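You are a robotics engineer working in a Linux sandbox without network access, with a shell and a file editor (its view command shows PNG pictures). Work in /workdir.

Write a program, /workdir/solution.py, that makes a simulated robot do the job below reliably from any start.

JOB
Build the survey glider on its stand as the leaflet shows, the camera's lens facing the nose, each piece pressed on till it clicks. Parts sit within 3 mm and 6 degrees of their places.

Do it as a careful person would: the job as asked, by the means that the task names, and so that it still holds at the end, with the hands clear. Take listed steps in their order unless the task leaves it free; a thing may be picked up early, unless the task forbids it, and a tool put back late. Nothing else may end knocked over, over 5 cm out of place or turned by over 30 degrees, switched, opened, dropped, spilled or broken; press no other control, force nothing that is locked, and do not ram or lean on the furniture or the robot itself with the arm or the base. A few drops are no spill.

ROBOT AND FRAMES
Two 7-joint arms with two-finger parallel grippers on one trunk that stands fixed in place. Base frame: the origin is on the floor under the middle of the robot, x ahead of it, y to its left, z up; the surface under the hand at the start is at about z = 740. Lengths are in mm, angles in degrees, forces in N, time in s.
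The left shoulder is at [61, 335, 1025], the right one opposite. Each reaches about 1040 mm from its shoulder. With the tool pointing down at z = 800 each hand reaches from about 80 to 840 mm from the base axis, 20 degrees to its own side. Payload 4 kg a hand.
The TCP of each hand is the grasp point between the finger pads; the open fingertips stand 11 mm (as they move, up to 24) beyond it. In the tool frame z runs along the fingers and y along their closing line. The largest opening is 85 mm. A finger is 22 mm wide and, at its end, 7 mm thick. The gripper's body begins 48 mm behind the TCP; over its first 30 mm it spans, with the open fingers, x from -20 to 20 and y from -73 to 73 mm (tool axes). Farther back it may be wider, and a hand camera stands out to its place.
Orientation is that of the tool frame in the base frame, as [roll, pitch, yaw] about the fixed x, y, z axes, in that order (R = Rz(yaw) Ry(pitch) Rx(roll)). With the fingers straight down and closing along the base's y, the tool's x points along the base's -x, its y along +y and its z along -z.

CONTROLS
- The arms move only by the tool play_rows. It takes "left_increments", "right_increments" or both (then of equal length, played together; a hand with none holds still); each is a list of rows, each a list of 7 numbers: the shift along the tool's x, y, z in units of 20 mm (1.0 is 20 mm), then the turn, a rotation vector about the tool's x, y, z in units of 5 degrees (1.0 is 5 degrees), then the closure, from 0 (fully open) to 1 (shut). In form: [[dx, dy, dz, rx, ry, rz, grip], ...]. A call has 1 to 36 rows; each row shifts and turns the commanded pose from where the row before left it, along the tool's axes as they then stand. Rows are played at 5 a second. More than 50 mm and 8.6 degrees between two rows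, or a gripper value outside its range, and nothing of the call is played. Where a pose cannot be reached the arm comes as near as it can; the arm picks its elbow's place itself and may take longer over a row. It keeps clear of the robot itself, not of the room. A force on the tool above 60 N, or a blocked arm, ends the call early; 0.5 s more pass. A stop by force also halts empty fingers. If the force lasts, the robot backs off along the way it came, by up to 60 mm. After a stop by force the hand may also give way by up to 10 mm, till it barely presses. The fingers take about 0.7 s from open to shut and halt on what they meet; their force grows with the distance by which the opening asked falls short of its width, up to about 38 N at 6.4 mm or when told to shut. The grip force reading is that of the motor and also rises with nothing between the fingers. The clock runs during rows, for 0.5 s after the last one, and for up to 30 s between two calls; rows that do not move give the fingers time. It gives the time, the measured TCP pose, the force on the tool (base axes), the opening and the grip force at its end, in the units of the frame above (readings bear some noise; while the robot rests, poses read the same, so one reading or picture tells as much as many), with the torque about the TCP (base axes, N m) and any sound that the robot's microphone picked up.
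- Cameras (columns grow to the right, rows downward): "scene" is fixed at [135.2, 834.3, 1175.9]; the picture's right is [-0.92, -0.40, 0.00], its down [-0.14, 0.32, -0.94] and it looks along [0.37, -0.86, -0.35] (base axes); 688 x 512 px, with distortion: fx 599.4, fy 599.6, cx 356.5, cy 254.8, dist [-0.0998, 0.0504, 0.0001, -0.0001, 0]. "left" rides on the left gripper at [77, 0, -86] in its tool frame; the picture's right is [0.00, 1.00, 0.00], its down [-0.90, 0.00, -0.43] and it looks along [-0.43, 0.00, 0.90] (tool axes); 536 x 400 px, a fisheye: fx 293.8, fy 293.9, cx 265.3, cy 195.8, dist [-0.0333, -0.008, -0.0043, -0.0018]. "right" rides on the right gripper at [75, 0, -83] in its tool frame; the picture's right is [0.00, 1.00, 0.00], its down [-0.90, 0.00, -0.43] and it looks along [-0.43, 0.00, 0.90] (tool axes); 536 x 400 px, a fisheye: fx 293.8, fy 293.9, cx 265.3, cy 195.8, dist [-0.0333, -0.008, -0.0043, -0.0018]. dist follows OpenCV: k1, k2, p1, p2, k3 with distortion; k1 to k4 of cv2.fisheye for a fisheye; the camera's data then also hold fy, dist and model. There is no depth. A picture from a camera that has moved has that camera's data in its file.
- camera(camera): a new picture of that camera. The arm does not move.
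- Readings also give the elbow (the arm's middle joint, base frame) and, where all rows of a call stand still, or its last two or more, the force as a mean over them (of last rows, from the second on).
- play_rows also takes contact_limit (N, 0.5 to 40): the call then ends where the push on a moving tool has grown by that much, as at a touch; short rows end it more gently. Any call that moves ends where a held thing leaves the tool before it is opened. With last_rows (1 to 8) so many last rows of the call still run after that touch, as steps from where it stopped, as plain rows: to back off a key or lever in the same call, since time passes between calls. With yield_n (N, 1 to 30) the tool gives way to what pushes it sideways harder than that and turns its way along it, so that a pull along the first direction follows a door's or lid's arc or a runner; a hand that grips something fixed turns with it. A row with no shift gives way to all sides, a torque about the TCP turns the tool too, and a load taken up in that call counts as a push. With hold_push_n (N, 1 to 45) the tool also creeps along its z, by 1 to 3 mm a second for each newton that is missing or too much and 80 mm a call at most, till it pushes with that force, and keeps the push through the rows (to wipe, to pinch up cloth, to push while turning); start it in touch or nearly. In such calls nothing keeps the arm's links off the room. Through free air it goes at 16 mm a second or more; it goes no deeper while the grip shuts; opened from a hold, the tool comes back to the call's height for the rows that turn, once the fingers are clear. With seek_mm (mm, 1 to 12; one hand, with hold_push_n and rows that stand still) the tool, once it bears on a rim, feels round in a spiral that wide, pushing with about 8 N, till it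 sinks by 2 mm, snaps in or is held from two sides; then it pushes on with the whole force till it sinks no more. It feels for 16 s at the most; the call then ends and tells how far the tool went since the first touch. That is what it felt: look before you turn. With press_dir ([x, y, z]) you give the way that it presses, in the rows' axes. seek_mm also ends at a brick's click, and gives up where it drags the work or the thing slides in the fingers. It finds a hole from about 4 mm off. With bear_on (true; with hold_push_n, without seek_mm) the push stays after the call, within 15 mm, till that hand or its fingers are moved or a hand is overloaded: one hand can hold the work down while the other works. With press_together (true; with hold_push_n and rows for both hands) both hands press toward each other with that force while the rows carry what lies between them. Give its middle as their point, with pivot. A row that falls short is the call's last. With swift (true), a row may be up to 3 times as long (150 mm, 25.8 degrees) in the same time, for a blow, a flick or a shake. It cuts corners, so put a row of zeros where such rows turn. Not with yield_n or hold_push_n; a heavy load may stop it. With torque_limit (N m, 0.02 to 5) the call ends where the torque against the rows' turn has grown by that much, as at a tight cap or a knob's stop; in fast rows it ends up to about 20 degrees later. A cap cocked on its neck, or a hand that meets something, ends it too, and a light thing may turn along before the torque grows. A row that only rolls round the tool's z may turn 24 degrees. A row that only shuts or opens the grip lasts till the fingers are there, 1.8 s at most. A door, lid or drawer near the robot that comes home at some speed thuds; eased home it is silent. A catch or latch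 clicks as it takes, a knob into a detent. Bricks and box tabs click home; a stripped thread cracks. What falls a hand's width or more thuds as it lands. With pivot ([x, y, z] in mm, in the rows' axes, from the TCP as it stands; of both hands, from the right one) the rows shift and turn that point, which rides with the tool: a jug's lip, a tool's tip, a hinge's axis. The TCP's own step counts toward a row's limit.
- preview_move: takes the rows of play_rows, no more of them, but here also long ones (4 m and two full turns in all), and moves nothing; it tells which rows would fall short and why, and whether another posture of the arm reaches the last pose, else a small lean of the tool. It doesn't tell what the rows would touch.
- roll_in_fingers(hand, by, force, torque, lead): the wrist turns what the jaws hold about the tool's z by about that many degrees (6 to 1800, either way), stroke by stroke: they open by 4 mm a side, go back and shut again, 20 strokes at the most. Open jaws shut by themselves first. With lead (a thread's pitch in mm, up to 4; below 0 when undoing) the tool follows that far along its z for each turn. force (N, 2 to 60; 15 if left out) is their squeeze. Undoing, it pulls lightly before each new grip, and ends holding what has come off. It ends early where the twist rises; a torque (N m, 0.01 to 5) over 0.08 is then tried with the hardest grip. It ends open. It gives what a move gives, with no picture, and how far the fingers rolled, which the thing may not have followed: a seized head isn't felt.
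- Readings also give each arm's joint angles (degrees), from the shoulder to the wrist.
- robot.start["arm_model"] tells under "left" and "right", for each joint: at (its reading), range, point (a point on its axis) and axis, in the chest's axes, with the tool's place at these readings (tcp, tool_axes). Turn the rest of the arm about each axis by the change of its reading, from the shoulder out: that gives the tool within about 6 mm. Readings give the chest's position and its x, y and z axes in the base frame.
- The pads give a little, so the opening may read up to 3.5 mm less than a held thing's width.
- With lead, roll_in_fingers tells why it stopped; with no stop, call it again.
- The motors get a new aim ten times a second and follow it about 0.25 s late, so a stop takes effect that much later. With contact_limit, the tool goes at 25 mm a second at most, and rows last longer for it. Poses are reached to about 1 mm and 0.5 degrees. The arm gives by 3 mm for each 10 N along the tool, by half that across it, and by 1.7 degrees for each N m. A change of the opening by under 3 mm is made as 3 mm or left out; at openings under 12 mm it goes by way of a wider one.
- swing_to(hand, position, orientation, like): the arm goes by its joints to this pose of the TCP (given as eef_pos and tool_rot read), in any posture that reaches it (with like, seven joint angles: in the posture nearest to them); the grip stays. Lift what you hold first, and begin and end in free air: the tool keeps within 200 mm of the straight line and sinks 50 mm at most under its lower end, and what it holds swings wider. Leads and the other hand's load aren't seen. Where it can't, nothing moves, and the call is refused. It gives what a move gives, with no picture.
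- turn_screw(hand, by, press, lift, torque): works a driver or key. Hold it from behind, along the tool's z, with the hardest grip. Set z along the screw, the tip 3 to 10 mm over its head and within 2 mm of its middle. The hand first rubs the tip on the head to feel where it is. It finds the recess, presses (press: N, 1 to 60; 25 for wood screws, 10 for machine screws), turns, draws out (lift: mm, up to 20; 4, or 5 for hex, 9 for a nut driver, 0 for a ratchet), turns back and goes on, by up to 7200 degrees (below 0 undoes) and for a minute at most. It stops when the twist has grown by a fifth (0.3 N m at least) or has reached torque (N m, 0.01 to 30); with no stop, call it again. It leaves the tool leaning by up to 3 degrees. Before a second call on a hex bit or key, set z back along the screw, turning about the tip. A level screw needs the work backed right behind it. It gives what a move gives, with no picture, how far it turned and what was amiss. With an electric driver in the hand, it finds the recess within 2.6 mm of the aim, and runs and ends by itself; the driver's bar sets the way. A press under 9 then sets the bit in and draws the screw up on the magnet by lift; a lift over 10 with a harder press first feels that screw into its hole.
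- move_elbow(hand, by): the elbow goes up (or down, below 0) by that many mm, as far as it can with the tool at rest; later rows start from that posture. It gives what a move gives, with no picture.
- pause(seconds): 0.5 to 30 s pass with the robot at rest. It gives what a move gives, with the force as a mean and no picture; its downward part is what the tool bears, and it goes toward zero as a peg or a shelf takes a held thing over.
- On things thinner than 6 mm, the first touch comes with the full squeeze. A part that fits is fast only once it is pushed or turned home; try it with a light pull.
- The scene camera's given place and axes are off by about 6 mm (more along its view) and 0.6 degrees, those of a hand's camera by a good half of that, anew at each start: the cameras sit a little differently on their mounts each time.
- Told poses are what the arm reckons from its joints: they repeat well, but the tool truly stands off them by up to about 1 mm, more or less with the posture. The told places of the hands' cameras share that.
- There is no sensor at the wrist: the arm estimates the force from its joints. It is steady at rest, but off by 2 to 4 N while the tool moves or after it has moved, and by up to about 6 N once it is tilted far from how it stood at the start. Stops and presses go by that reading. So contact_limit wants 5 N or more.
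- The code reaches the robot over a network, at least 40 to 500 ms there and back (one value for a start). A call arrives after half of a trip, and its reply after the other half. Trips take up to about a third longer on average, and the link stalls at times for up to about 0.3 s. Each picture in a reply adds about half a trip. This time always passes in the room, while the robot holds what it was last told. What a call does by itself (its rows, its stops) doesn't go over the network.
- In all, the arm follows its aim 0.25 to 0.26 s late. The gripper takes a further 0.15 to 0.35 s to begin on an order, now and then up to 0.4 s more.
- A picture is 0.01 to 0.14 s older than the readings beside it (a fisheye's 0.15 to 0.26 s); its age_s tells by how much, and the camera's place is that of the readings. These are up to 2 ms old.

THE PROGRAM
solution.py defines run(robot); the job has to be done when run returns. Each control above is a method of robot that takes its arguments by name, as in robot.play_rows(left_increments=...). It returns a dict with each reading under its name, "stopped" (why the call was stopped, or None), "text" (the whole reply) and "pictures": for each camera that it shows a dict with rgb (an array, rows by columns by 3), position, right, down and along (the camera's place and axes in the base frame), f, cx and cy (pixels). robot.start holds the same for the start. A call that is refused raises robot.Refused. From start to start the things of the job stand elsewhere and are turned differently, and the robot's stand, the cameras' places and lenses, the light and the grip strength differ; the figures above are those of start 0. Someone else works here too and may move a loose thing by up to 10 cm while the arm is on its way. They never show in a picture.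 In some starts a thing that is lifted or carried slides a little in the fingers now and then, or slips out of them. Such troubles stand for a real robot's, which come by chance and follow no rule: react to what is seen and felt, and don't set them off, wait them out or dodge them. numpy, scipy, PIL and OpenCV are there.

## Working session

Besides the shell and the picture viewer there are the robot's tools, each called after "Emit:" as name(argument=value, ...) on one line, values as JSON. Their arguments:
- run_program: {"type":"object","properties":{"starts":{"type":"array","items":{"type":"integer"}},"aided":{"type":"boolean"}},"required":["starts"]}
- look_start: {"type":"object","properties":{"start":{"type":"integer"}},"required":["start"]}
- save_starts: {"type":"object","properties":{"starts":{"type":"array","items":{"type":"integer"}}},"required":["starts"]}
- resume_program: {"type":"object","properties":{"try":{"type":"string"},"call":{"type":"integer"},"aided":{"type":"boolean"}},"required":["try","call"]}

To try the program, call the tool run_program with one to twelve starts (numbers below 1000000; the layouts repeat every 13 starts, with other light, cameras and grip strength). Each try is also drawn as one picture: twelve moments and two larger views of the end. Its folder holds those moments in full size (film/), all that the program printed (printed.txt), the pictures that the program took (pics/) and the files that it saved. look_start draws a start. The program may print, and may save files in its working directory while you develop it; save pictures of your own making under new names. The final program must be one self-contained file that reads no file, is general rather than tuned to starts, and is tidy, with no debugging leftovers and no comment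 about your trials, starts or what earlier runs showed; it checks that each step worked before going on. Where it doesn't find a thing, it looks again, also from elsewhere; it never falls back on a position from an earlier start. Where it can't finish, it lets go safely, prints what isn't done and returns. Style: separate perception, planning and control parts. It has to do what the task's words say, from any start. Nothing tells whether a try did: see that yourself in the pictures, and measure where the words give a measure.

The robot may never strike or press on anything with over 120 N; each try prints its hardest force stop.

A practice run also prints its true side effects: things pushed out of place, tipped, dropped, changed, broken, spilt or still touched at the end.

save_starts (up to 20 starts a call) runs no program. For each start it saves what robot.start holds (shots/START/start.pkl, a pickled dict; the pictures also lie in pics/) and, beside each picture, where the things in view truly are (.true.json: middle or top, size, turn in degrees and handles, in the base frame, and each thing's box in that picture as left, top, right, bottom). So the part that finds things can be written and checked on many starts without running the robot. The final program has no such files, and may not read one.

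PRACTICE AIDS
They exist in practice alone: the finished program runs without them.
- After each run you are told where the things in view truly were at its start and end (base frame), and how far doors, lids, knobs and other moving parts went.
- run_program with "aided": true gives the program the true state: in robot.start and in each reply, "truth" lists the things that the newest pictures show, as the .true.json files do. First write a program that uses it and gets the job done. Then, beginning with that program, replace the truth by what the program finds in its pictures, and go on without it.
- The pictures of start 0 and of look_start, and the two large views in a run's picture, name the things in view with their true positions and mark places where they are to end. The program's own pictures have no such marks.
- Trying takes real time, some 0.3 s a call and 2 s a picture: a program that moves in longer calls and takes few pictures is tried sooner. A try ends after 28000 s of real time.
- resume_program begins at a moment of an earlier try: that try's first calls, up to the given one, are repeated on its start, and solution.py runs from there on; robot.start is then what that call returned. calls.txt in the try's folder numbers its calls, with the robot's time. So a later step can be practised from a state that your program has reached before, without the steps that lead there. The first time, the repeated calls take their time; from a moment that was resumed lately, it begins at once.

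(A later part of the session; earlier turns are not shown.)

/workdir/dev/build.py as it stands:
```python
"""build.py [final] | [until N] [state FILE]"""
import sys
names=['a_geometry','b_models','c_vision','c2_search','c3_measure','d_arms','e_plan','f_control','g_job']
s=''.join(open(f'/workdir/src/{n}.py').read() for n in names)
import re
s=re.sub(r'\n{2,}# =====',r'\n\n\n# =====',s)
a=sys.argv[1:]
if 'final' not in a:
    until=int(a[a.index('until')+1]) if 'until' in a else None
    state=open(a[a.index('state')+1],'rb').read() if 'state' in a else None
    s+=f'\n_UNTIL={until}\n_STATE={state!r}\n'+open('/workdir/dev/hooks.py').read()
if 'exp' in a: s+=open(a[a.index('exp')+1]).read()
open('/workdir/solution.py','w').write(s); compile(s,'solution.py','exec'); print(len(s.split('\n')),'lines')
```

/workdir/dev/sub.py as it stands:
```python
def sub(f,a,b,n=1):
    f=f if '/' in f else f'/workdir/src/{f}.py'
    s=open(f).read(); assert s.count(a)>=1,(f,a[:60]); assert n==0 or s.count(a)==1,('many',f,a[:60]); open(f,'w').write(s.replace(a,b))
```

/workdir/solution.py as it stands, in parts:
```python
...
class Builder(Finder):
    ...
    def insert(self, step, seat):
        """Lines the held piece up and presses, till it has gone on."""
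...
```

```bash
cd /workdir; cat src/d_arms.py src/f_control.py
```

```text
# ======================================================================================================
# Planning: reach and paths
# ======================================================================================================

SIDE = {"left": 1, "right": -1}
SHOULDER = np.array([61.0, 335.0, 1025.0])
UPPER_ARM, FOREARM, WRIST_TO_TCP = 420.8, 314.3, 309.5
SWIVELS = np.array([5.0, 15, 25, 35, 45])
JOINT_AXES = np.array([-Z, Y, Z, Y, Z, Y, Z])
JOINT_LIMITS = np.array([168.0, 120, 168, 143, 168, 115, 170])
SIDEWAYS_ROOM, ELBOW_SAG = 620.0, 40.0


def other(hand):
    return "left" if hand == "right" else "right"


def signed_angles(a, b, axis):
    return np.degrees(np.arctan2((cross(a, b) * axis).sum(-1), (a * b).sum(-1)))


@dataclass
class Posture:
    """A way for an arm to hold a pose. The strain is 0 in comfort and over 1 out of reach."""
    joints: np.ndarray
    elbow: np.ndarray
    wrist: np.ndarray
    strain: float


def posture(hand, tool):
    """The easiest posture with the elbow up and a little out. The right arm mirrors the left one."""
    mirror = np.diag([1, SIDE[hand], 1, 1])
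    tool = mirror @ tool @ mirror
    wrist = tool[:3, 3] - WRIST_TO_TCP * tool[:3, 2]
    span, line = np.linalg.norm(wrist - SHOULDER), unit(wrist - SHOULDER)
    along = np.clip((UPPER_ARM ** 2 - FOREARM ** 2 + span ** 2) / (2 * span), 0, UPPER_ARM - 0.1)
    up = unit(Z - line * line[2])
    around = np.outer(np.cos(np.radians(SWIVELS)), up) + np.outer(np.sin(np.radians(SWIVELS)), cross(up, line))
    elbows = SHOULDER + along * line + np.sqrt(UPPER_ARM ** 2 - along ** 2) * around
    upper, fore, point = unit(elbows - SHOULDER), unit(wrist - elbows), tool[:3, 2]
    lift, bend, nod = unit(cross(Z, upper)), unit(cross(upper, fore)), unit(cross(fore, point))
    joints = np.column_stack([signed_angles(lift, Y, Z), signed_angles(Z, upper, lift),
                              signed_angles(lift, bend, upper), signed_angles(upper, fore, bend),
                              signed_angles(bend, nod, fore), signed_angles(fore, point, nod),
                              signed_angles(nod, -tool[:3, 1], point)])
    rise = np.degrees(np.arcsin(line[2]) + np.arccos(along / UPPER_ARM))
    strains = [(np.abs(joints[:, 4]) - 70) / 60, (joints[:, 5] - 95) / 18, (np.abs(SWIVELS - 25) - 10) / 40,
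               1 + (np.maximum(elbows[:, 1], wrist[1]) - SIDEWAYS_ROOM) / 50]
    usual = joints[len(SWIVELS) // 2]
    common = max(0, (span - 690) / 41, (330 - span) / 65, (rise - 78) / 20,
                 (32 - usual[5]) / 20, (abs(usual[6]) - 115) / 40)
    strains = np.maximum(np.max(strains, 0), common)
    best = np.argmin(strains + np.abs(SWIVELS - 25) / 1000)
    return Posture(joints[best], apply(mirror, elbows[best]), apply(mirror, wrist), float(strains[best]))


def linkage(joints):
    """The left arm's joint axes, elbow and wrist (with the tool's axes) at some joint angles."""
    turns = Rotation.from_rotvec(JOINT_AXES * np.radians(joints)[:, None]).as_matrix()
    rotations = list(itertools.accumulate(turns, np.dot))
    elbow = SHOULDER + UPPER_ARM * rotations[2][:, 2]
    wrist = pose(rotations[6] * [-1, -1, 1], elbow + FOREARM * rotations[4][:, 2])
    return np.einsum("ijk,ik->ij", rotations, JOINT_AXES), elbow, wrist


def follow(hand, joints, poses):
    """The joint angles after an arm has gone through some poses with the least motion, as its controller does.

    None if it comes near a joint's end, a straight wrist or the side of the room, nearer than it already is.
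    """
    def margins(joints, elbow):
        return np.r_[JOINT_LIMITS - np.abs(joints), joints[3] - 12, np.abs(joints[[1, 5]]) - 8,
                     (SIDEWAYS_ROOM + 20 - elbow[1]) / 5, (elbow[2] - SHOULDER[2] - 60) / 5]

    mirror = np.diag([1, SIDE[hand], 1, 1])
    axes, elbow, wrist = linkage(joints)
    least = np.minimum(margins(joints, elbow) - 4, 0)
    for tool in poses:
        levers = wrist[:3, 3] - np.array([SHOULDER] * 3 + [elbow] + [wrist[:3, 3]] * 3)
        slopes = np.vstack([np.radians(cross(axes, levers)).T, axes.T])
        joints = joints + np.linalg.pinv(slopes) @ offset(wrist, mirror @ tool @ mirror @ shift(-Z * WRIST_TO_TCP))
        axes, elbow, wrist = linkage(joints)
        if (margins(joints, elbow) < least).any():
            return None
    return joints


def settled(hand, joints, tool):
    """The joint angles at a pose once a sagging elbow has been lifted; None if the wrist is flipped or wound up."""
    easiest = posture(hand, tool)
    if joints is None or joints[5] < 0 or np.abs(joints - easiest.joints)[[4, 6]].max() > 100:
        return None
    return easiest.joints if easiest.elbow[2] - linkage(joints)[1][2] > ELBOW_SAG else joints


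def home(hand):
    """Where a hand waits, high up on its own side."""
    return frame(-SIDE[hand] * X, -Z, (480, 370 * SIDE[hand], 1060))


def swing_and_roll(start, goal, roll_near=0.0):
    """The rotation vector that swings the fingers the short way, and the roll about them that is left to do."""
    swing = unit(cross(start[:3, 2], goal[:3, 2])) * angle(start[:3, 2], goal[:3, 2])
    roll = signed_angles((turn(swing) @ start)[:3, 0], goal[:3, 0], goal[:3, 2])
    return swing, float(roll_near + (roll - roll_near + 180) % 360 - 180)


def between(start, goal, step, step_angle, roll_near=0.0):
    """Poses along a straight line from start to goal; the hand rolls the way round that is nearer to roll_near."""
    swing, roll = swing_and_roll(start, goal, roll_near)
    way = goal[:3, 3] - start[:3, 3]
    count = int(np.ceil(max(np.linalg.norm(way) / step, np.hypot(roll, np.linalg.norm(swing)) / step_angle, 1)))
    return [pose((turn(swing * s) @ start @ turn(Z * roll * s))[:3, :3], start[:3, 3] + way * s)
            for s in np.arange(count + 1) / count]

# ======================================================================================================
# Control: the arms and the cameras
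# ======================================================================================================

PRESS_FORCE = 35.0


class Mishap(Exception):
    """Something did not go as planned; the step can be tried again."""


class Slip(Mishap):
    """The held piece has left the fingers."""


class Refusal(Mishap):
    """The robot has refused a call."""


class Rig:
    """Moves the two arms and keeps their latest readings."""

    def __init__(self, robot):
        self.robot, self.reading, self.sounds = robot, robot.start, []
        self.aim = {hand: self.tool(hand) for hand in SIDE}
        self.closure = dict.fromkeys(SIDE, 0.0)

    def tool(self, hand):
        rotation = Rotation.from_euler("xyz", self.reading[f"{hand}_tool_rot"], degrees=True)
        return pose(rotation.as_matrix(), self.reading[f"{hand}_eef_pos"])

    def opening(self, hand):
        return float(self.reading[f"{hand}_grip_width"])

    def joints(self, hand):
        return np.array(self.reading[f"{hand}_joint angles"])

    def call(self, control, moving, **arguments):
        """Uses one of the robot's controls on a hand, and tells whether it ran to its end.

        Keeps the readings, and the sounds of pieces snapping on or popping off.
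        """
        try:
            self.reading = getattr(self.robot, control)(**arguments)
        except self.robot.Refused as refusal:
            raise Refusal(f"the robot refuses: {refusal}") from refusal
        self.sounds += re.findall("snap|pop", " ".join(re.findall("heard:.*", self.reading["text"])))
        if not self.reading["stopped"] and "out of reach" not in self.reading["text"]:
            return True
        self.aim[moving] = self.tool(moving)
        if "left the tool" in (self.reading["stopped"] or ""):
            raise Slip("the piece has slipped out of the fingers")
        return False

    def rows(self, hand, poses):
        steps = [inverse(a) @ b for a, b in zip(poses, poses[1:])]
        return [[*map(float, step[:3, 3] / 20), *map(float, turn_between(np.eye(4), step) / 5), self.closure[hand]]
                for step in steps]

    def still(self, hand, count):
        return [[0.0] * 6 + [self.closure[hand]] for _ in range(count)]

    def play(self, hand, rows, **options):
        """Plays rows, and tells whether all of them ran."""
        return all(self.call("play_rows", hand, **{f"{hand}_increments": rows[first:first + 36]}, **options)
                   for first in range(0, len(rows), 36))

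    def can_go(self, hand, legs):
        """Asks the robot whether the hand can follow some legs (pose, roll)."""
        for step in (40, 80, 160, 320):
            poses = [self.aim[hand]]
            for goal, roll in legs:
                poses += between(poses[-1], goal, step, step / 5, roll)[1:]
            if len(poses) <= 37:
                break
        try:
            return "fall short" not in self.robot.preview_move(**{f"{hand}_increments": self.rows(hand, poses)})["text"]
        except self.robot.Refused:
            return False

    def move(self, hand, goal, step=40.0, roll=0.0, **options):
        """Goes straight to a pose, rolling by about that much, and tells whether it got there."""
        for roll_near in (roll, 0.0):
            poses = between(self.aim[hand], goal, step, min(8.0, step / 3), roll_near)
            ran = self.play(hand, self.rows(hand, poses) + self.still(hand, 2), **options)
            tool = self.tool(hand)
            distance, twist = apart(tool, goal)
            arrived = distance < 4 and twist < 3
            self.aim[hand] = between(goal, tool, distance / 1.9 + 1e-6, 90)[1] if ran and arrived else tool
            if arrived or not ran or distance > 15:
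                break
        return arrived

    def swing(self, hand, goal):
        """Goes by the joints to a pose in free air, in the easiest posture, and tells whether it got there."""
        orientation = Rotation.from_matrix(goal[:3, :3]).as_euler("xyz", degrees=True)
        with contextlib.suppress(Refusal):
            self.call("swing_to", hand, hand=hand, position=goal[:3, 3].tolist(), orientation=orientation.tolist(),
                      like=posture(hand, goal).joints.tolist())
        self.aim[hand] = self.tool(hand)
        return apart(self.tool(hand), goal)[0] < 10

    def lift_elbow(self, hand):
        """Brings an elbow that has sagged to the side back up, away from the room."""
        sag = posture(hand, self.tool(hand)).elbow[2] - self.reading[f"{hand}_elbow"][2]
        if sag > ELBOW_SAG:
            with contextlib.suppress(Refusal):
                self.call("move_elbow", hand, hand=hand, by=float(sag))

    def order_opening(self, hand, opening):
        """Has the fingers go to an opening during the next rows; 0 grips with the whole force."""
        self.closure[hand] = float(np.clip(1 - opening / FULL_OPENING, 0, 1))

    def set_opening(self, hand, opening):
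        """Waits for the fingers to get to an opening; a second time if a stop by force has halted them."""
        self.order_opening(hand, opening)
        if not self.play(hand, self.still(hand, 3)):
            self.play(hand, self.still(hand, 5))

    def feel_in(self, hand, seek):
        """Goes down, feels round that far for the hole and presses."""
        down = (-Z @ self.tool(hand)[:3, :3]).tolist()
        self.play(hand, self.still(hand, 5), hold_push_n=PRESS_FORCE, seek_mm=seek, press_dir=down)
        self.play(hand, self.still(hand, 1))
        self.aim[hand] = self.tool(hand)

    def push_down(self, hand, depth):
        """Goes down by about that much, till the push is firm."""
        way = between(self.aim[hand], shift(-Z * (depth + 32)) @ self.aim[hand], max(2, (depth + 32) / 35), 5)
        if self.play(hand, self.rows(hand, way), contact_limit=40):
            self.aim[hand] = way[-1]
            self.move(hand, self.tool(hand), 10)


class Eyes:
    """Takes views with the hand cameras, and keeps what is known of these."""

    def __init__(self, rig):
        self.rig = rig
        self.told = {hand: inverse(rig.tool(hand)) @ self.camera(rig.reading["pictures"][hand]) for hand in SIDE}
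        self.mount, self.green = dict(self.told), dict.fromkeys(SIDE, BOARD_GREEN)

    @staticmethod
    def camera(picture):
        return frame(picture["down"], picture["along"], picture["position"])

    def view(self, hand, picture=None):
        rig = self.rig
        picture = picture or rig.robot.camera(camera=hand)["pictures"][hand]
        green = board_colour(picture["rgb"])
        self.green[hand] = self.green[hand] if green is None else green
        hands = [((fingers if which == hand else gripper)(rig.opening(which)), rig.tool(which)) for which in SIDE]
        return View(picture, self.camera(picture) @ inverse(self.told[hand]), self.mount[hand], self.green[hand], hands)

    def calibrate(self, views):
        """Finds the true mounts from each hand's views, taken with open fingers. Gives the board's pose, or None."""
        for hand in SIDE:
            calibrate_on_pads(views[hand])
        board = find_board(views["left"] + views["right"])
        if board is not None:
            board = calibrate_on_board(board, list(views.values()))
            self.mount = {hand: views[hand][0].mount for hand in SIDE}
        return board
```

```bash
cd /workdir; cat src/e_plan.py
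```

```text
# ======================================================================================================
# Planning: the scene, and ways through it
# ======================================================================================================

@dataclass(eq=False)
class Piece:
    """A loose piece. It has no place while it is missing or in a hand."""
    kind: Kind
    place: np.ndarray = None


@dataclass
class Hold:
    """A piece in a hand; inside is its pose in the tool frame. A doubtful one is to be put down and looked at anew."""
    hand: str
    piece: Piece
    inside: np.ndarray
    grip: Grip
    passed: bool = False
    doubtful: bool = False


class Scene:
    """What is known of the workplace.

    base is the beam's frame on the stand, and built lists (kind, seat) in that frame; setbacks lists the
    (hand, pose) at which something has failed during the present step.
    """

    def __init__(self, arms):
        self.arms = arms
        self.board = self.leaflet = self.base = self.hold = None
        self.built, self.to_do, self.setbacks = [(STAND, (0, 0, -POST_HEIGHT))], list(STEPS), []
        self.loose = [Piece(kind) for kind in KINDS if kind is not STAND for _ in range(kind.count)]

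    def lying(self):
        return [piece for piece in self.loose if piece.place is not None]

    def missing(self):
        return [piece for piece in self.loose if piece.place is None and not (self.hold and self.hold.piece is piece)]

    def locate(self, piece, place):
        """Notes where a piece is. A pin, being round, is taken to be rolled so that its grips come out best."""
        place = shift(Z * max(0, -gap(piece.kind.shape, place, [(GROUND, self.board)]))) @ place
        upright = abs(place[2, 2]) > 0.9 and self.base is not None
        rolled = frame(self.base[:3, 1] if upright else Z, place[:3, 2], place[:3, 3])
        piece.place = rolled if piece.kind in (LONG_PIN, SHORT_PIN) else place

    def mark_done(self, step, piece, seat):
        self.to_do.remove(step)
        self.setbacks.clear()
        self.loose.remove(piece)
        self.built.append((step.kind, step.seat))
        if step.kind is BEAM:
            self.base = self.base @ seat

    def wariness(self, hand, tool):
        """The cost of going back to about where this hand has had setbacks."""
        differences = [apart(tool, at) for which, at in self.setbacks if which == hand]
        return sum(2.5 * ramp(distance, 200, 120) * ramp(twist, 35, 5) for distance, twist in differences)

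    def after(self, steps):
        """The scene with the pieces of these steps on the glider."""
        later = copy.copy(self)
        later.built = self.built + [(step.kind, step.seat) for step in steps]
        return later

    def surroundings(self, but=()):
        """The (shape, pose) of all that stands on the table, apart from the glider."""
        return [(RACK, self.board), (LEAFLET, self.leaflet),
                *[(piece.kind.shape, piece.place) for piece in self.lying() if piece not in but]]

    def glider(self):
        return [] if self.base is None else [(kind.shape, self.base @ shift(seat)) for kind, seat in self.built]

    def things(self, but=()):
        return self.surroundings(but) + self.glider()

    def obstacles(self, but=()):
        return [(GROUND, self.board), *self.things(but)]

    def hand(self, hand, tool=None, opening=None):
        """The (shape, pose) of a hand and of what it holds; as it stands now, unless told otherwise."""
        tool = self.arms.tool(hand) if tool is None else tool
        parts = [(gripper(self.arms.opening(hand) if opening is None else opening), tool)]
        if self.hold and self.hold.hand == hand:
            parts.append((self.hold.piece.kind.shape, tool @ self.hold.inside))
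        return parts


def arms_touch(tools):
    """Whether the two arms come too near each other with the hands at these poses."""
    lines = []
    for hand, tool in tools.items():
        arm = posture(hand, tool)
        joints = SHOULDER * [1, SIDE[hand], 1], arm.elbow, arm.wrist, apply(tool, -190 * Z)
        lines.append(np.vstack([np.linspace(a, b, 7) for a, b in zip(joints, joints[1:])]))
    return np.linalg.norm(lines[0][:, None] - lines[1], axis=2).min() < 140


def strain_at(hand, *tools):
    """The greatest strain of an arm at some poses; over 1 also if it would be too near the other arm at its home."""
    strain = max(posture(hand, tool).strain for tool in tools)
    across = [tool for tool in tools if strain < 1 and SIDE[hand] * tool[1, 3] < 0]
    return strain + any(arms_touch({hand: tool, other(hand): home(other(hand))}) for tool in across)


def routes(scene, hand, goal, opening):
    """A few clear ways to a pose, each as a list of legs (pose, roll): the best roomy ones, then a narrow one."""
    yield from itertools.islice(clear_ways(scene, hand, goal, opening, 12), 3)
    yield from itertools.islice(clear_ways(scene, hand, goal, opening, 3), 1)


def clear_ways(scene, hand, goal, opening, clearance):
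    """Ways to a pose that keep a clearance, or less near their ends if it is tight there; the shortest first.

    A held piece is carried low and over the board, so that it stays on the table if it should fall.
    """
    start, idle = scene.arms.tool(hand), scene.arms.tool(other(hand))
    obstacles = scene.obstacles() + scene.hand(other(hand))
    carrying = bool(scene.hold) and scene.hold.hand == hand

    def room(tool):
        return min(gap(shape, place, obstacles) for shape, place in scene.hand(hand, tool, opening))

    ends = [(tool, min(room(tool), clearance) - 1) for tool in (start, goal)]
    crowded = arms_touch({hand: start, other(hand): idle})

    def passable(tool):
        margin = min(clearance, *[least + clearance * apart(tool, end)[0] / 100 for end, least in ends])
        near_start = np.linalg.norm(tool[:3, 3] - start[:3, 3]) < 120
        return room(tool) > margin and (crowded and near_start or not arms_touch({hand: tool, other(hand): idle}))

    def length(a, b, roll):
        twist = np.hypot(roll, angle(a[:3, 2], b[:3, 2]))
        height = max(0, (a[2, 3] + b[2, 3]) / 2 - 880)
        astray = max(0, beyond_board(b[:3, 3], scene.board, -50) - beyond_board(a[:3, 3], scene.board, -50))
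        return max(np.linalg.norm(a[:3, 3] - b[:3, 3]), 3 * twist) + 80 + carrying * (2 * height + 15 * astray)

    stops = [goal, start, home(hand)]
    for end in (start, goal):
        inward = unit((SHOULDER * [1, SIDE[hand], 0] - end[:3, 3]) * [1, 1, 0])
        stops += [shift(Z * 45) @ end, shift(Z * 100) @ end, end @ shift(-Z * 80), shift(170 * Z + 110 * inward) @ end,
                  *[shift(70 * aside) @ end for aside in (X, -X, Y, -Y)], frame(end[:3, 1], -Z, end[:3, 3] + 50 * Z)]
    ahead = [0] + [length(stop, goal, swing_and_roll(stop, goal)[1]) for stop in stops[1:]]
    queue = [(0.0, 0, 0.0, 1, 1, scene.arms.joints(hand), [])] * bool(passable(goal))
    reached, order = set(), itertools.count(1)
    while queue:
        _, _, cost, last, here, joints, legs = heapq.heappop(queue)
        if here in reached:
            continue
        if legs:
            poses = between(stops[last], stops[here], 20, 6, legs[-1][1])[1:]
            joints = settled(hand, follow(hand, joints, poses), stops[here])
            if joints is None or not all(map(passable, poses[::-1])):
                continue
        if here == 0:
            yield legs
            continue
        reached.add(here)
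        for there in set(range(len(stops))) - reached:
            short = swing_and_roll(stops[here], stops[there])[1]
            for roll in [short] + [short - np.copysign(360, short)] * (abs(short) > 40):
                total, way = cost + length(stops[here], stops[there], roll), legs + [(stops[there], roll)]
                heapq.heappush(queue, (total + ahead[there], next(order), total, here, there, joints, way))


def viewpoints(scene, hand, mount, target, other_eye):
    """Poses from which a hand's camera sees a point from the side, across the other camera's sight; best first."""
    obstacles, busy = scene.obstacles() + scene.hand(other(hand)), scene.arms.tool(other(hand))
    level, queue = np.array([1.0, 1, 0]), []
    for bearing, slope, distance in itertools.product(range(0, 360, 30), (22, 38), (180, 250)):
        sight = turn(Z * bearing) @ turn(Y * (90 + slope))
        eye = target - distance * sight[:3, 2]
        in_line = abs(unit(sight[:3, 2] * level) @ unit((target - other_eye) * level))
        reaching_over = ramp(SIDE[hand] * (eye - target)[1], 120, -60)
        cost = 0.6 * in_line + reaching_over + distance / 250 + slope / 80
        for roll, nod in itertools.product((0, 180, 70, -70, 125, -125), (8, 22, 36)):
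            rotation = (sight @ turn(Z * roll) @ turn(Y * nod))[:3, :3]
            tool = pose(rotation, eye - rotation @ mount[:3, 3])
            arm = posture(hand, tool)
            if arm.strain < 0.8 and abs(arm.wrist[1]) < 560 and arm.wrist[2] > 960:
                effort = 1.5 * arm.strain + abs(nod - 15) / 100 + apart(tool, scene.arms.tool(hand))[1] / 400
                queue.append((cost + effort + scene.wariness(hand, tool), tool))
    marks = target + np.array(list(itertools.product((-8, 8), (-8, 8), (-12, 10))))
    for _, tool in sorted(queue, key=lambda entry: entry[0]):
        shape, eye = gripper(FULL_OPENING), apply(tool, mount[:3, 3])
        if (apply(tool, shape.corners)[:, 2].min() > BOARD_TOP + 70 and gap(shape, tool, obstacles, 25) > 20
                and not arms_touch({hand: tool, other(hand): busy})
                and hidden(eye, marks, [(fingers(FULL_OPENING), tool), *obstacles]).mean() < 0.3):
            yield tool


def search_rounds(board, first):
    """Two lists of (hand, pose) from which to look over the board, the second lower; those near a point come first."""
    for height, spots in ((260, ((50, 310), (-40, 190), (50, 70), (-40, -40))),
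                          (190, ((-70, 330), (70, 210), (-70, 90), (70, -30), (-30, -190)))):
        points = [(hand, apply(board, (x, y * SIDE[hand], height))) for hand in SIDE for x, y in spots]
        stations = [(hand, pose(home(hand)[:3, :3], (min(x, 620), y, z))) for hand, (x, y, z) in points]
        yield sorted(stations, key=lambda station: np.linalg.norm(apply(station[1], (-60, 0, height)) - first))


def hidden(eye, points, things):
    """Which points something hides from the eye, not counting what lies just around them."""
    return first_hit(eye, unit(points - eye), things) < np.linalg.norm(points - eye, axis=1) - 28


# ======================================================================================================
# Planning: picking, passing, seating and putting down
# ======================================================================================================

PASSING_COST, PUTTING_DOWN_COST, NUDGING_COST = 2.0, 8.0, 14.0
OVERHANGING = (GREEN_WING, RED_WING, TAILPLANE)


@dataclass
class Seating:
    """seat is the piece's pose in the beam's frame."""
    cost: float
    seat: np.ndarray


@dataclass
class Meeting:
    """place is where the piece is held out; grasp is how the other hand takes it."""
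    cost: float
    place: np.ndarray
    grasp: Grasp


@dataclass
class Spot:
    """place is where the piece is laid."""
    cost: float
    place: np.ndarray


@dataclass
class Pick:
    """The hand goes to the tool pose along its fingers, with these at this opening."""
    cost: float
    hand: str
    piece: Piece
    grasp: Grasp
    tool: np.ndarray
    opening: float


def backed_off(tool, opening, things):
    """The nearest pose back along the fingers at which they are clear of all things, as if they were shut too."""
    poses = [tool @ shift(-Z * back) for back in range(30, 101, 10)]
    return next((at for at in poses if all(gap(gripper(o), at, things) > 11 for o in (0, opening))), poses[-1])


def lookout(scene, hand, pick):
    """A pose above a grasp and a little aside, for a first close look."""
    poses = [pick.tool @ shift((0, aside, -back)) for back in (80, 115, 55) for aside in (35, -35, 0)]
    for at in poses:
        if strain_at(hand, at) < 0.85 and gap(gripper(FULL_OPENING), at, scene.obstacles()) > 12:
            return at
    return backed_off(pick.tool, FULL_OPENING, scene.things())


def on_line(tool, goal):
    """Whether a hand has only to go along its fingers to get to a pose."""
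    return np.linalg.norm(apply(inverse(goal), tool[:3, 3])[:2]) < 3 and apart(tool, goal)[1] < 4


def gripped(grasp, before):
    """A piece's pose in the tool frame once the pads have squared and centred it, from the pose before."""
    planned = inverse(grasp.tool)
    tips = apply(grasp.tool, Z * fingertip(grasp.grip.width))
    return shift((apply(before, tips) - apply(planned, tips)) * [1, 0, 1]) @ planned


def nearest_grasp(hold):
    """The grasp that a hold was meant to be."""
    return min((grasp for grasp in hold.piece.kind.grasps if grasp.grip is hold.grip),
               key=lambda grasp: sum(apart(grasp.tool, inverse(hold.inside))))


def cheapest(options):
    return min((option for option in options if option), key=lambda option: option.cost, default=None)


class StepPlanner:
    """Plans for one line of the leaflet, in the scene as it is known now."""

    def __init__(self, scene, step):
        self.scene, self.step, self.kind = scene, step, step.kind
        self.seatings, self.sequels = {}, {}

    def seating(self, hand, inside, width):
        """How a hand that holds the piece like this can press it on, or None."""
        obstacles, found = self.scene.obstacles(), []
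        for twin in STAND.twins if self.kind is BEAM else self.kind.twins:
            seat = shift(self.step.seat) @ twin
            tool = self.scene.base @ seat @ inverse(inside)
            lean = angle(tool[:3, 2], -Z)
            strain = strain_at(hand, tool, shift(Z * (self.step.stroke + 25)) @ tool) if lean < 35 else np.inf
            if strain < 0.92:
                rooms = [min(gap(gripper(o), shift(Z * height) @ tool, obstacles, 4) for o in (width, width + 10))
                         for height in (0, 7)]
                if rooms[1] > 0.5:
                    cost = 2 * strain ** 2 + lean / 60 + 1.5 * ramp(rooms[0], 2, -1) + self.scene.wariness(hand, tool)
                    cost += 0.6 * crowding(self.scene, self.scene.base @ seat) if self.kind is BEAM else 0
                    found.append(Seating(cost, seat))
        return cheapest(found)

    def seating_with(self, hand, grasp):
        if (hand, grasp.family) not in self.seatings:
            self.seatings[hand, grasp.family] = self.seating(hand, inverse(grasp.tool), grasp.grip.width)
        return self.seatings[hand, grasp.family]

    def meeting(self, giver, inside, width, near):
        """How a hand that holds the piece like this can pass it to the other one for seating, or None."""
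        giving, best = inverse(inside), None
        grips = [(gripper(width), giving), (gripper(width + 12), giving)]
        options = [(grasp.cost + seating.cost, grasp) for grasp in self.kind.grasps
                   if grasp.grip.use == PRESSING and angle(grasp.tool[:3, 2], giving[:3, 2]) > 65
                   and (seating := self.seating_with(other(giver), grasp))]
        for cost, grasp in sorted(options, key=lambda option: option[0]):
            if best and cost > best.cost - 0.8:
                break
            room = gap(gripper(grasp.grip.width), grasp.tool, grips, 6)
            if room > 2 and (room := gap(gripper(grasp.grip.width + 14), grasp.tool, grips, room)) > 2:
                cost += (6 - room) / 4
                tools, limit = {giver: giving, other(giver): grasp.tool}, best.cost - cost if best else np.inf
                if spot := self.meeting_place(tools, near, limit):
                    best = Meeting(cost + spot[0], spot[1], grasp)
        return best

    def meeting_place(self, tools, near, limit):
        """The (cost, pose) of the piece, low over the board, at which both hands can hold it like this.

        None if there is none that costs less than the limit.
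        """
        left, right = tools["left"][:3, 2], tools["right"][:3, 2]
        vee = inverse(frame(right - left, 0.01 * tools["left"][:3, 0] - left - right, self.kind.shape.centre))
        points = apply(self.scene.board, box((-50, 20), (-240, -170, 170, 240), (100, 150, 210)))
        tilts = box((0, 25, -25, 50, -50), (0, 20, 45), (0, 15, -15))
        options = [(np.linalg.norm((point - near)[:2]) / 600 + (point[2] - BOARD_TOP - 100) / 100
                    + np.abs(tilt).sum() / 200, point, *tilt) for point in points for tilt in tilts]
        obstacles, best = self.scene.obstacles(), None
        for cost, point, swing, pitch, roll in sorted(options, key=lambda option: option[0]):
            if cost > limit - 0.15:
                break
            place = shift(point) @ turn(Z * swing) @ turn(-Y * pitch) @ turn(X * roll) @ vee
            held, strain = {hand: place @ tool for hand, tool in tools.items()}, 0.0
            for hand, back in itertools.product(SIDE, (0, 70)):
                strain = strain if strain > 0.8 else max(strain, posture(hand, held[hand] @ shift(-Z * back)).strain)
            cost += 2 * strain ** 2 + sum(self.scene.wariness(hand, tool) for hand, tool in held.items())
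            if strain > 0.8 or cost > limit or arms_touch(held):
                continue
            shapes = [(self.kind.shape, place), *[(gripper(50), tool) for tool in held.values()]]
            if all(gap(shape, at, obstacles, 25) > 20 and apply(at, shape.corners)[:, 2].min() > BOARD_TOP + 45
                   for shape, at in shapes):
                best, limit = (cost, place), cost
        return best

    def sequel(self, hand, grasp, near):
        """What it costs to get the piece seated once this hand holds it like this."""
        if (hand, grasp.family) not in self.sequels:
            grip, cost = grasp.grip, PUTTING_DOWN_COST
            if grip.use == PRESSING and (seating := self.seating_with(hand, grasp)):
                cost = seating.cost
            elif grip.use != SHIFTING and (meeting := self.meeting(hand, inverse(grasp.tool), grip.width, near)):
                cost = PASSING_COST + meeting.cost
            self.sequels[hand, grasp.family] = cost
        return self.sequels[hand, grasp.family]

    def pick(self, pieces, hands=tuple(SIDE), limit=np.inf):
        return plan_pick(self.scene, pieces, hands, limit, self.sequel)


def approach(scene, hand, piece, grasp):
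    """How a hand can take a lying piece with this grasp, or None.

    At a cost, the fingers may grip higher up to stay above what lies beside it, or nudge other loose pieces.
    """
    width, planned, itself = grasp.grip.width, piece.place @ grasp.tool, [(piece.kind.shape, piece.place)]
    strain = strain_at(hand, planned, planned @ shift(-Z * 60))
    sunk = max(0.0, -gap(gripper(width), planned, [(GROUND, scene.board)]))
    if sunk > 4 or strain > 0.92:
        return None
    fixed, found = [(BOARD_EDGE, scene.board), *scene.things(but=scene.loose)], []
    for rise in (0, 3, 7.5, 10):
        tool = shift(Z * (sunk + rise)) @ planned
        if rise and (any(pick.cost < NUDGING_COST for pick in found)
                     or gap(gripper(width - 1), tool @ shift(-3 * Z), itself) > 0):
            break
        for spare in (16, 9):
            opening = min(width + spare, FULL_OPENING)
            way = [(gripper(opening), tool @ shift(-Z * back)) for back in (0, 20, 45)] + [(gripper(width), tool)]
            if all(gap(shape, at, fixed, 2) > 1 for shape, at in way) and gap(*way[0], itself, 2) > 1:
                room = min(gap(shape, at, scene.things(but=[piece]), 7) for shape, at in way)
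                cost = grasp.cost + 2 * strain ** 2 + sunk / 4 + rise / 2 + (spare < 16) / 2
                cost += scene.wariness(hand, tool) + (7 - room) / 4 + NUDGING_COST * (room < 1.5)
                found += [Pick(cost, hand, piece, grasp, tool, opening)] * (room > -6)
    return cheapest(found)


def way_out(scene, hand):
    """Where to take a piece that has just been gripped so that it comes clear in a straight line; up if it can."""
    tool, things = scene.arms.tool(hand), scene.things()
    back = unit(-tool[:3, 2] * [1, 1, 0])
    ways = [30 * Z, 45 * Z, 60 * Z, *[height * Z + far * back for far in (45, 80) for height in (25, 8)]]
    for way in ways:
        rooms = np.array([[gap(shape, place, things, 5) for shape, place in scene.hand(hand, shift(share * way) @ tool)]
                          for share in np.linspace(0, 1, 7)])
        if (rooms > np.minimum(rooms[0], 2) - 1.5).all() and (rooms[-1] > 4).all():
            return shift(way) @ tool
    return shift(ways[0]) @ tool


def plan_pick(scene, pieces, hands=tuple(SIDE), limit=np.inf, sequel=None):
    """The best way to take one of these pieces, or None; sequel gives the cost of what has to follow a grasp."""
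    options, best = [], None
    for piece, grasp in [(piece, grasp) for piece in pieces for grasp in piece.kind.grasps]:
        tool = piece.place @ grasp.tool
        lean = angle(tool[:3, 2], -Z)
        for hand in hands if lean < 50 else ():
            effort = lean / 40 + 4 * (lean > 36) + max(0, -SIDE[hand] * tool[1, 3]) / 300
            effort += apart(tool, scene.arms.tool(hand))[1] / 400
            least = effort + grasp.cost + 2 * posture(hand, tool).strain ** 2
            least += (PUTTING_DOWN_COST, PASSING_COST, 0)[grasp.grip.use] if sequel else 0
            options.append((least, effort, hand, piece, grasp))
    for least, effort, hand, piece, grasp in sorted(options, key=lambda option: option[0]):
        if least > (best.cost - 0.3 if best else limit):
            break
        if (pick := approach(scene, hand, piece, grasp)) and not (best and pick.cost + effort > best.cost):
            pick.cost += effort + (sequel(hand, grasp, piece.place[:3, 3]) if sequel else 0)
            best = cheapest([best, pick])
    return best if best and best.cost < limit else None


def planner_for(scene, kind):
    return StepPlanner(scene, next(step for step in scene.to_do if step.kind is kind))


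@functools.lru_cache(None)
def shadow(step):
    """The room from a seated piece down to the board, in the beam's frame."""
    corners = step.kind.shape.corners + step.seat
    low, high = corners.min(0), corners.max(0)
    return Shape([Solid(None, box((low[0], high[0]), (low[1], high[1]), (-POST_HEIGHT, high[2])), 6)])


def crowding(scene, base):
    """How much the pieces that are needed after the wings would lie in their shadow, with the beam at this pose."""
    shadows = [(shadow(step), base) for step in STEPS if step.kind in (GREEN_WING, RED_WING)]
    return sum(ramp(gap(piece.kind.shape, piece.place, shadows, 60), 60, 10) for piece in scene.lying()
               if piece.kind not in (BEAM, LONG_PIN, SHORT_PIN, GREEN_WING))


def overshadowed(scene, step, pieces):
    """One of these pieces that would be hard to take once this step is done, or None."""
    later = scene.after([step])
    for piece in pieces if step.kind in OVERHANGING else ():
        room = gap(piece.kind.shape, piece.place, [(shadow(step), scene.base)], 80)
        if room < 80 and (now := planner_for(scene, piece.kind).pick([piece])):
            if room < 15 or not planner_for(later, piece.kind).pick([piece], limit=now.cost + 1.0):
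                return piece
    return None


def blocking(scene, wanted, pieces):
    """One of these pieces that can be taken, and that keeps the fingers from one of the wanted ones, or None."""
    for target, piece in itertools.product(wanted, pieces):
        if piece is not target and gap(piece.kind.shape, piece.place, [(target.kind.shape, target.place)], 60) < 60:
            without = copy.copy(scene)
            without.loose = [other_piece for other_piece in scene.loose if other_piece is not piece]
            if plan_pick(without, [target], limit=NUDGING_COST) and plan_pick(scene, [piece], limit=NUDGING_COST):
                return piece
    return None


def plan_put_down(scene, spacing, clearance):
    """A free spot on the board for the held piece, if possible one from which it can be used in its turn; or None.

    The spots that are tried lie that many millimetres and degrees apart.
    """
    hold, kind, here = scene.hold, scene.hold.piece.kind, scene.arms.tool(scene.hold.hand)
    step = planner_for(scene, kind).step
    planner = StepPlanner(scene.after(scene.to_do[:scene.to_do.index(step)]), step)
    shadows = [(shadow(earlier), scene.base) for earlier in STEPS[:STEPS.index(step)] if earlier.kind in OVERHANGING]
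    rest = kind.resting(kind.way_up(-inverse(hold.inside)[:3, 2]))
    places = [scene.board @ shift((x, y, 0)) @ turn(Z * yaw) @ rest for x in range(-120, 121, spacing)
              for y in range(-345, 346, spacing) for yaw in range(0, 360, spacing)]
    things, found = scene.things(), []
    for place in sorted(places, key=lambda place: np.dot(apart(place @ inverse(hold.inside), here), (1, 0.5))):
        tool = place @ inverse(hold.inside)
        if (over_board(apply(place, kind.shape.corners), scene.board, -clearance).all()
                and (room := gap(kind.shape, place, things, 22)) > clearance and strain_at(hold.hand, tool) < 0.7
                and gap(gripper(hold.grip.width + 16), tool, things) > 0.67 * clearance):
            shade = 20 - gap(kind.shape, place, shadows, 20)
            pick = shade < 15 and planner.pick([Piece(kind, place)])
            cost = (pick.cost if pick else 2 * NUDGING_COST) + (22 - room + shade) / 5
            found.append(Spot(cost + 2 * scene.wariness(hold.hand, tool), place))
            if found[-1].cost < PASSING_COST + 2.5 or len(found) > 150:
                break
    return cheapest(found)
```

```bash
cd /workdir; cat > /tmp/e.py <<'EOF'
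import sys; sys.path.insert(0,'/workdir/dev')
from sub import sub
sub('g_job','    except GiveUp as reason:','    except (GiveUp, Mishap) as reason:')
EOF
python3 /tmp/e.py; python3 dev/build.py final; python3 dev/lint.py; wc -l solution.py; awk 'length>120' solution.py | wc -l; python3 -c "import solution"; grep -n -i "open(\|pickle\|DEV\|truth" solution.py; cp solution.py dev/backups/solution_final_0420.py; cp -r src dev/backups/src_0420
```

```text
2546 lines
unused def run
unused def __post_init__
undefined set()
2545 solution.py
0
```

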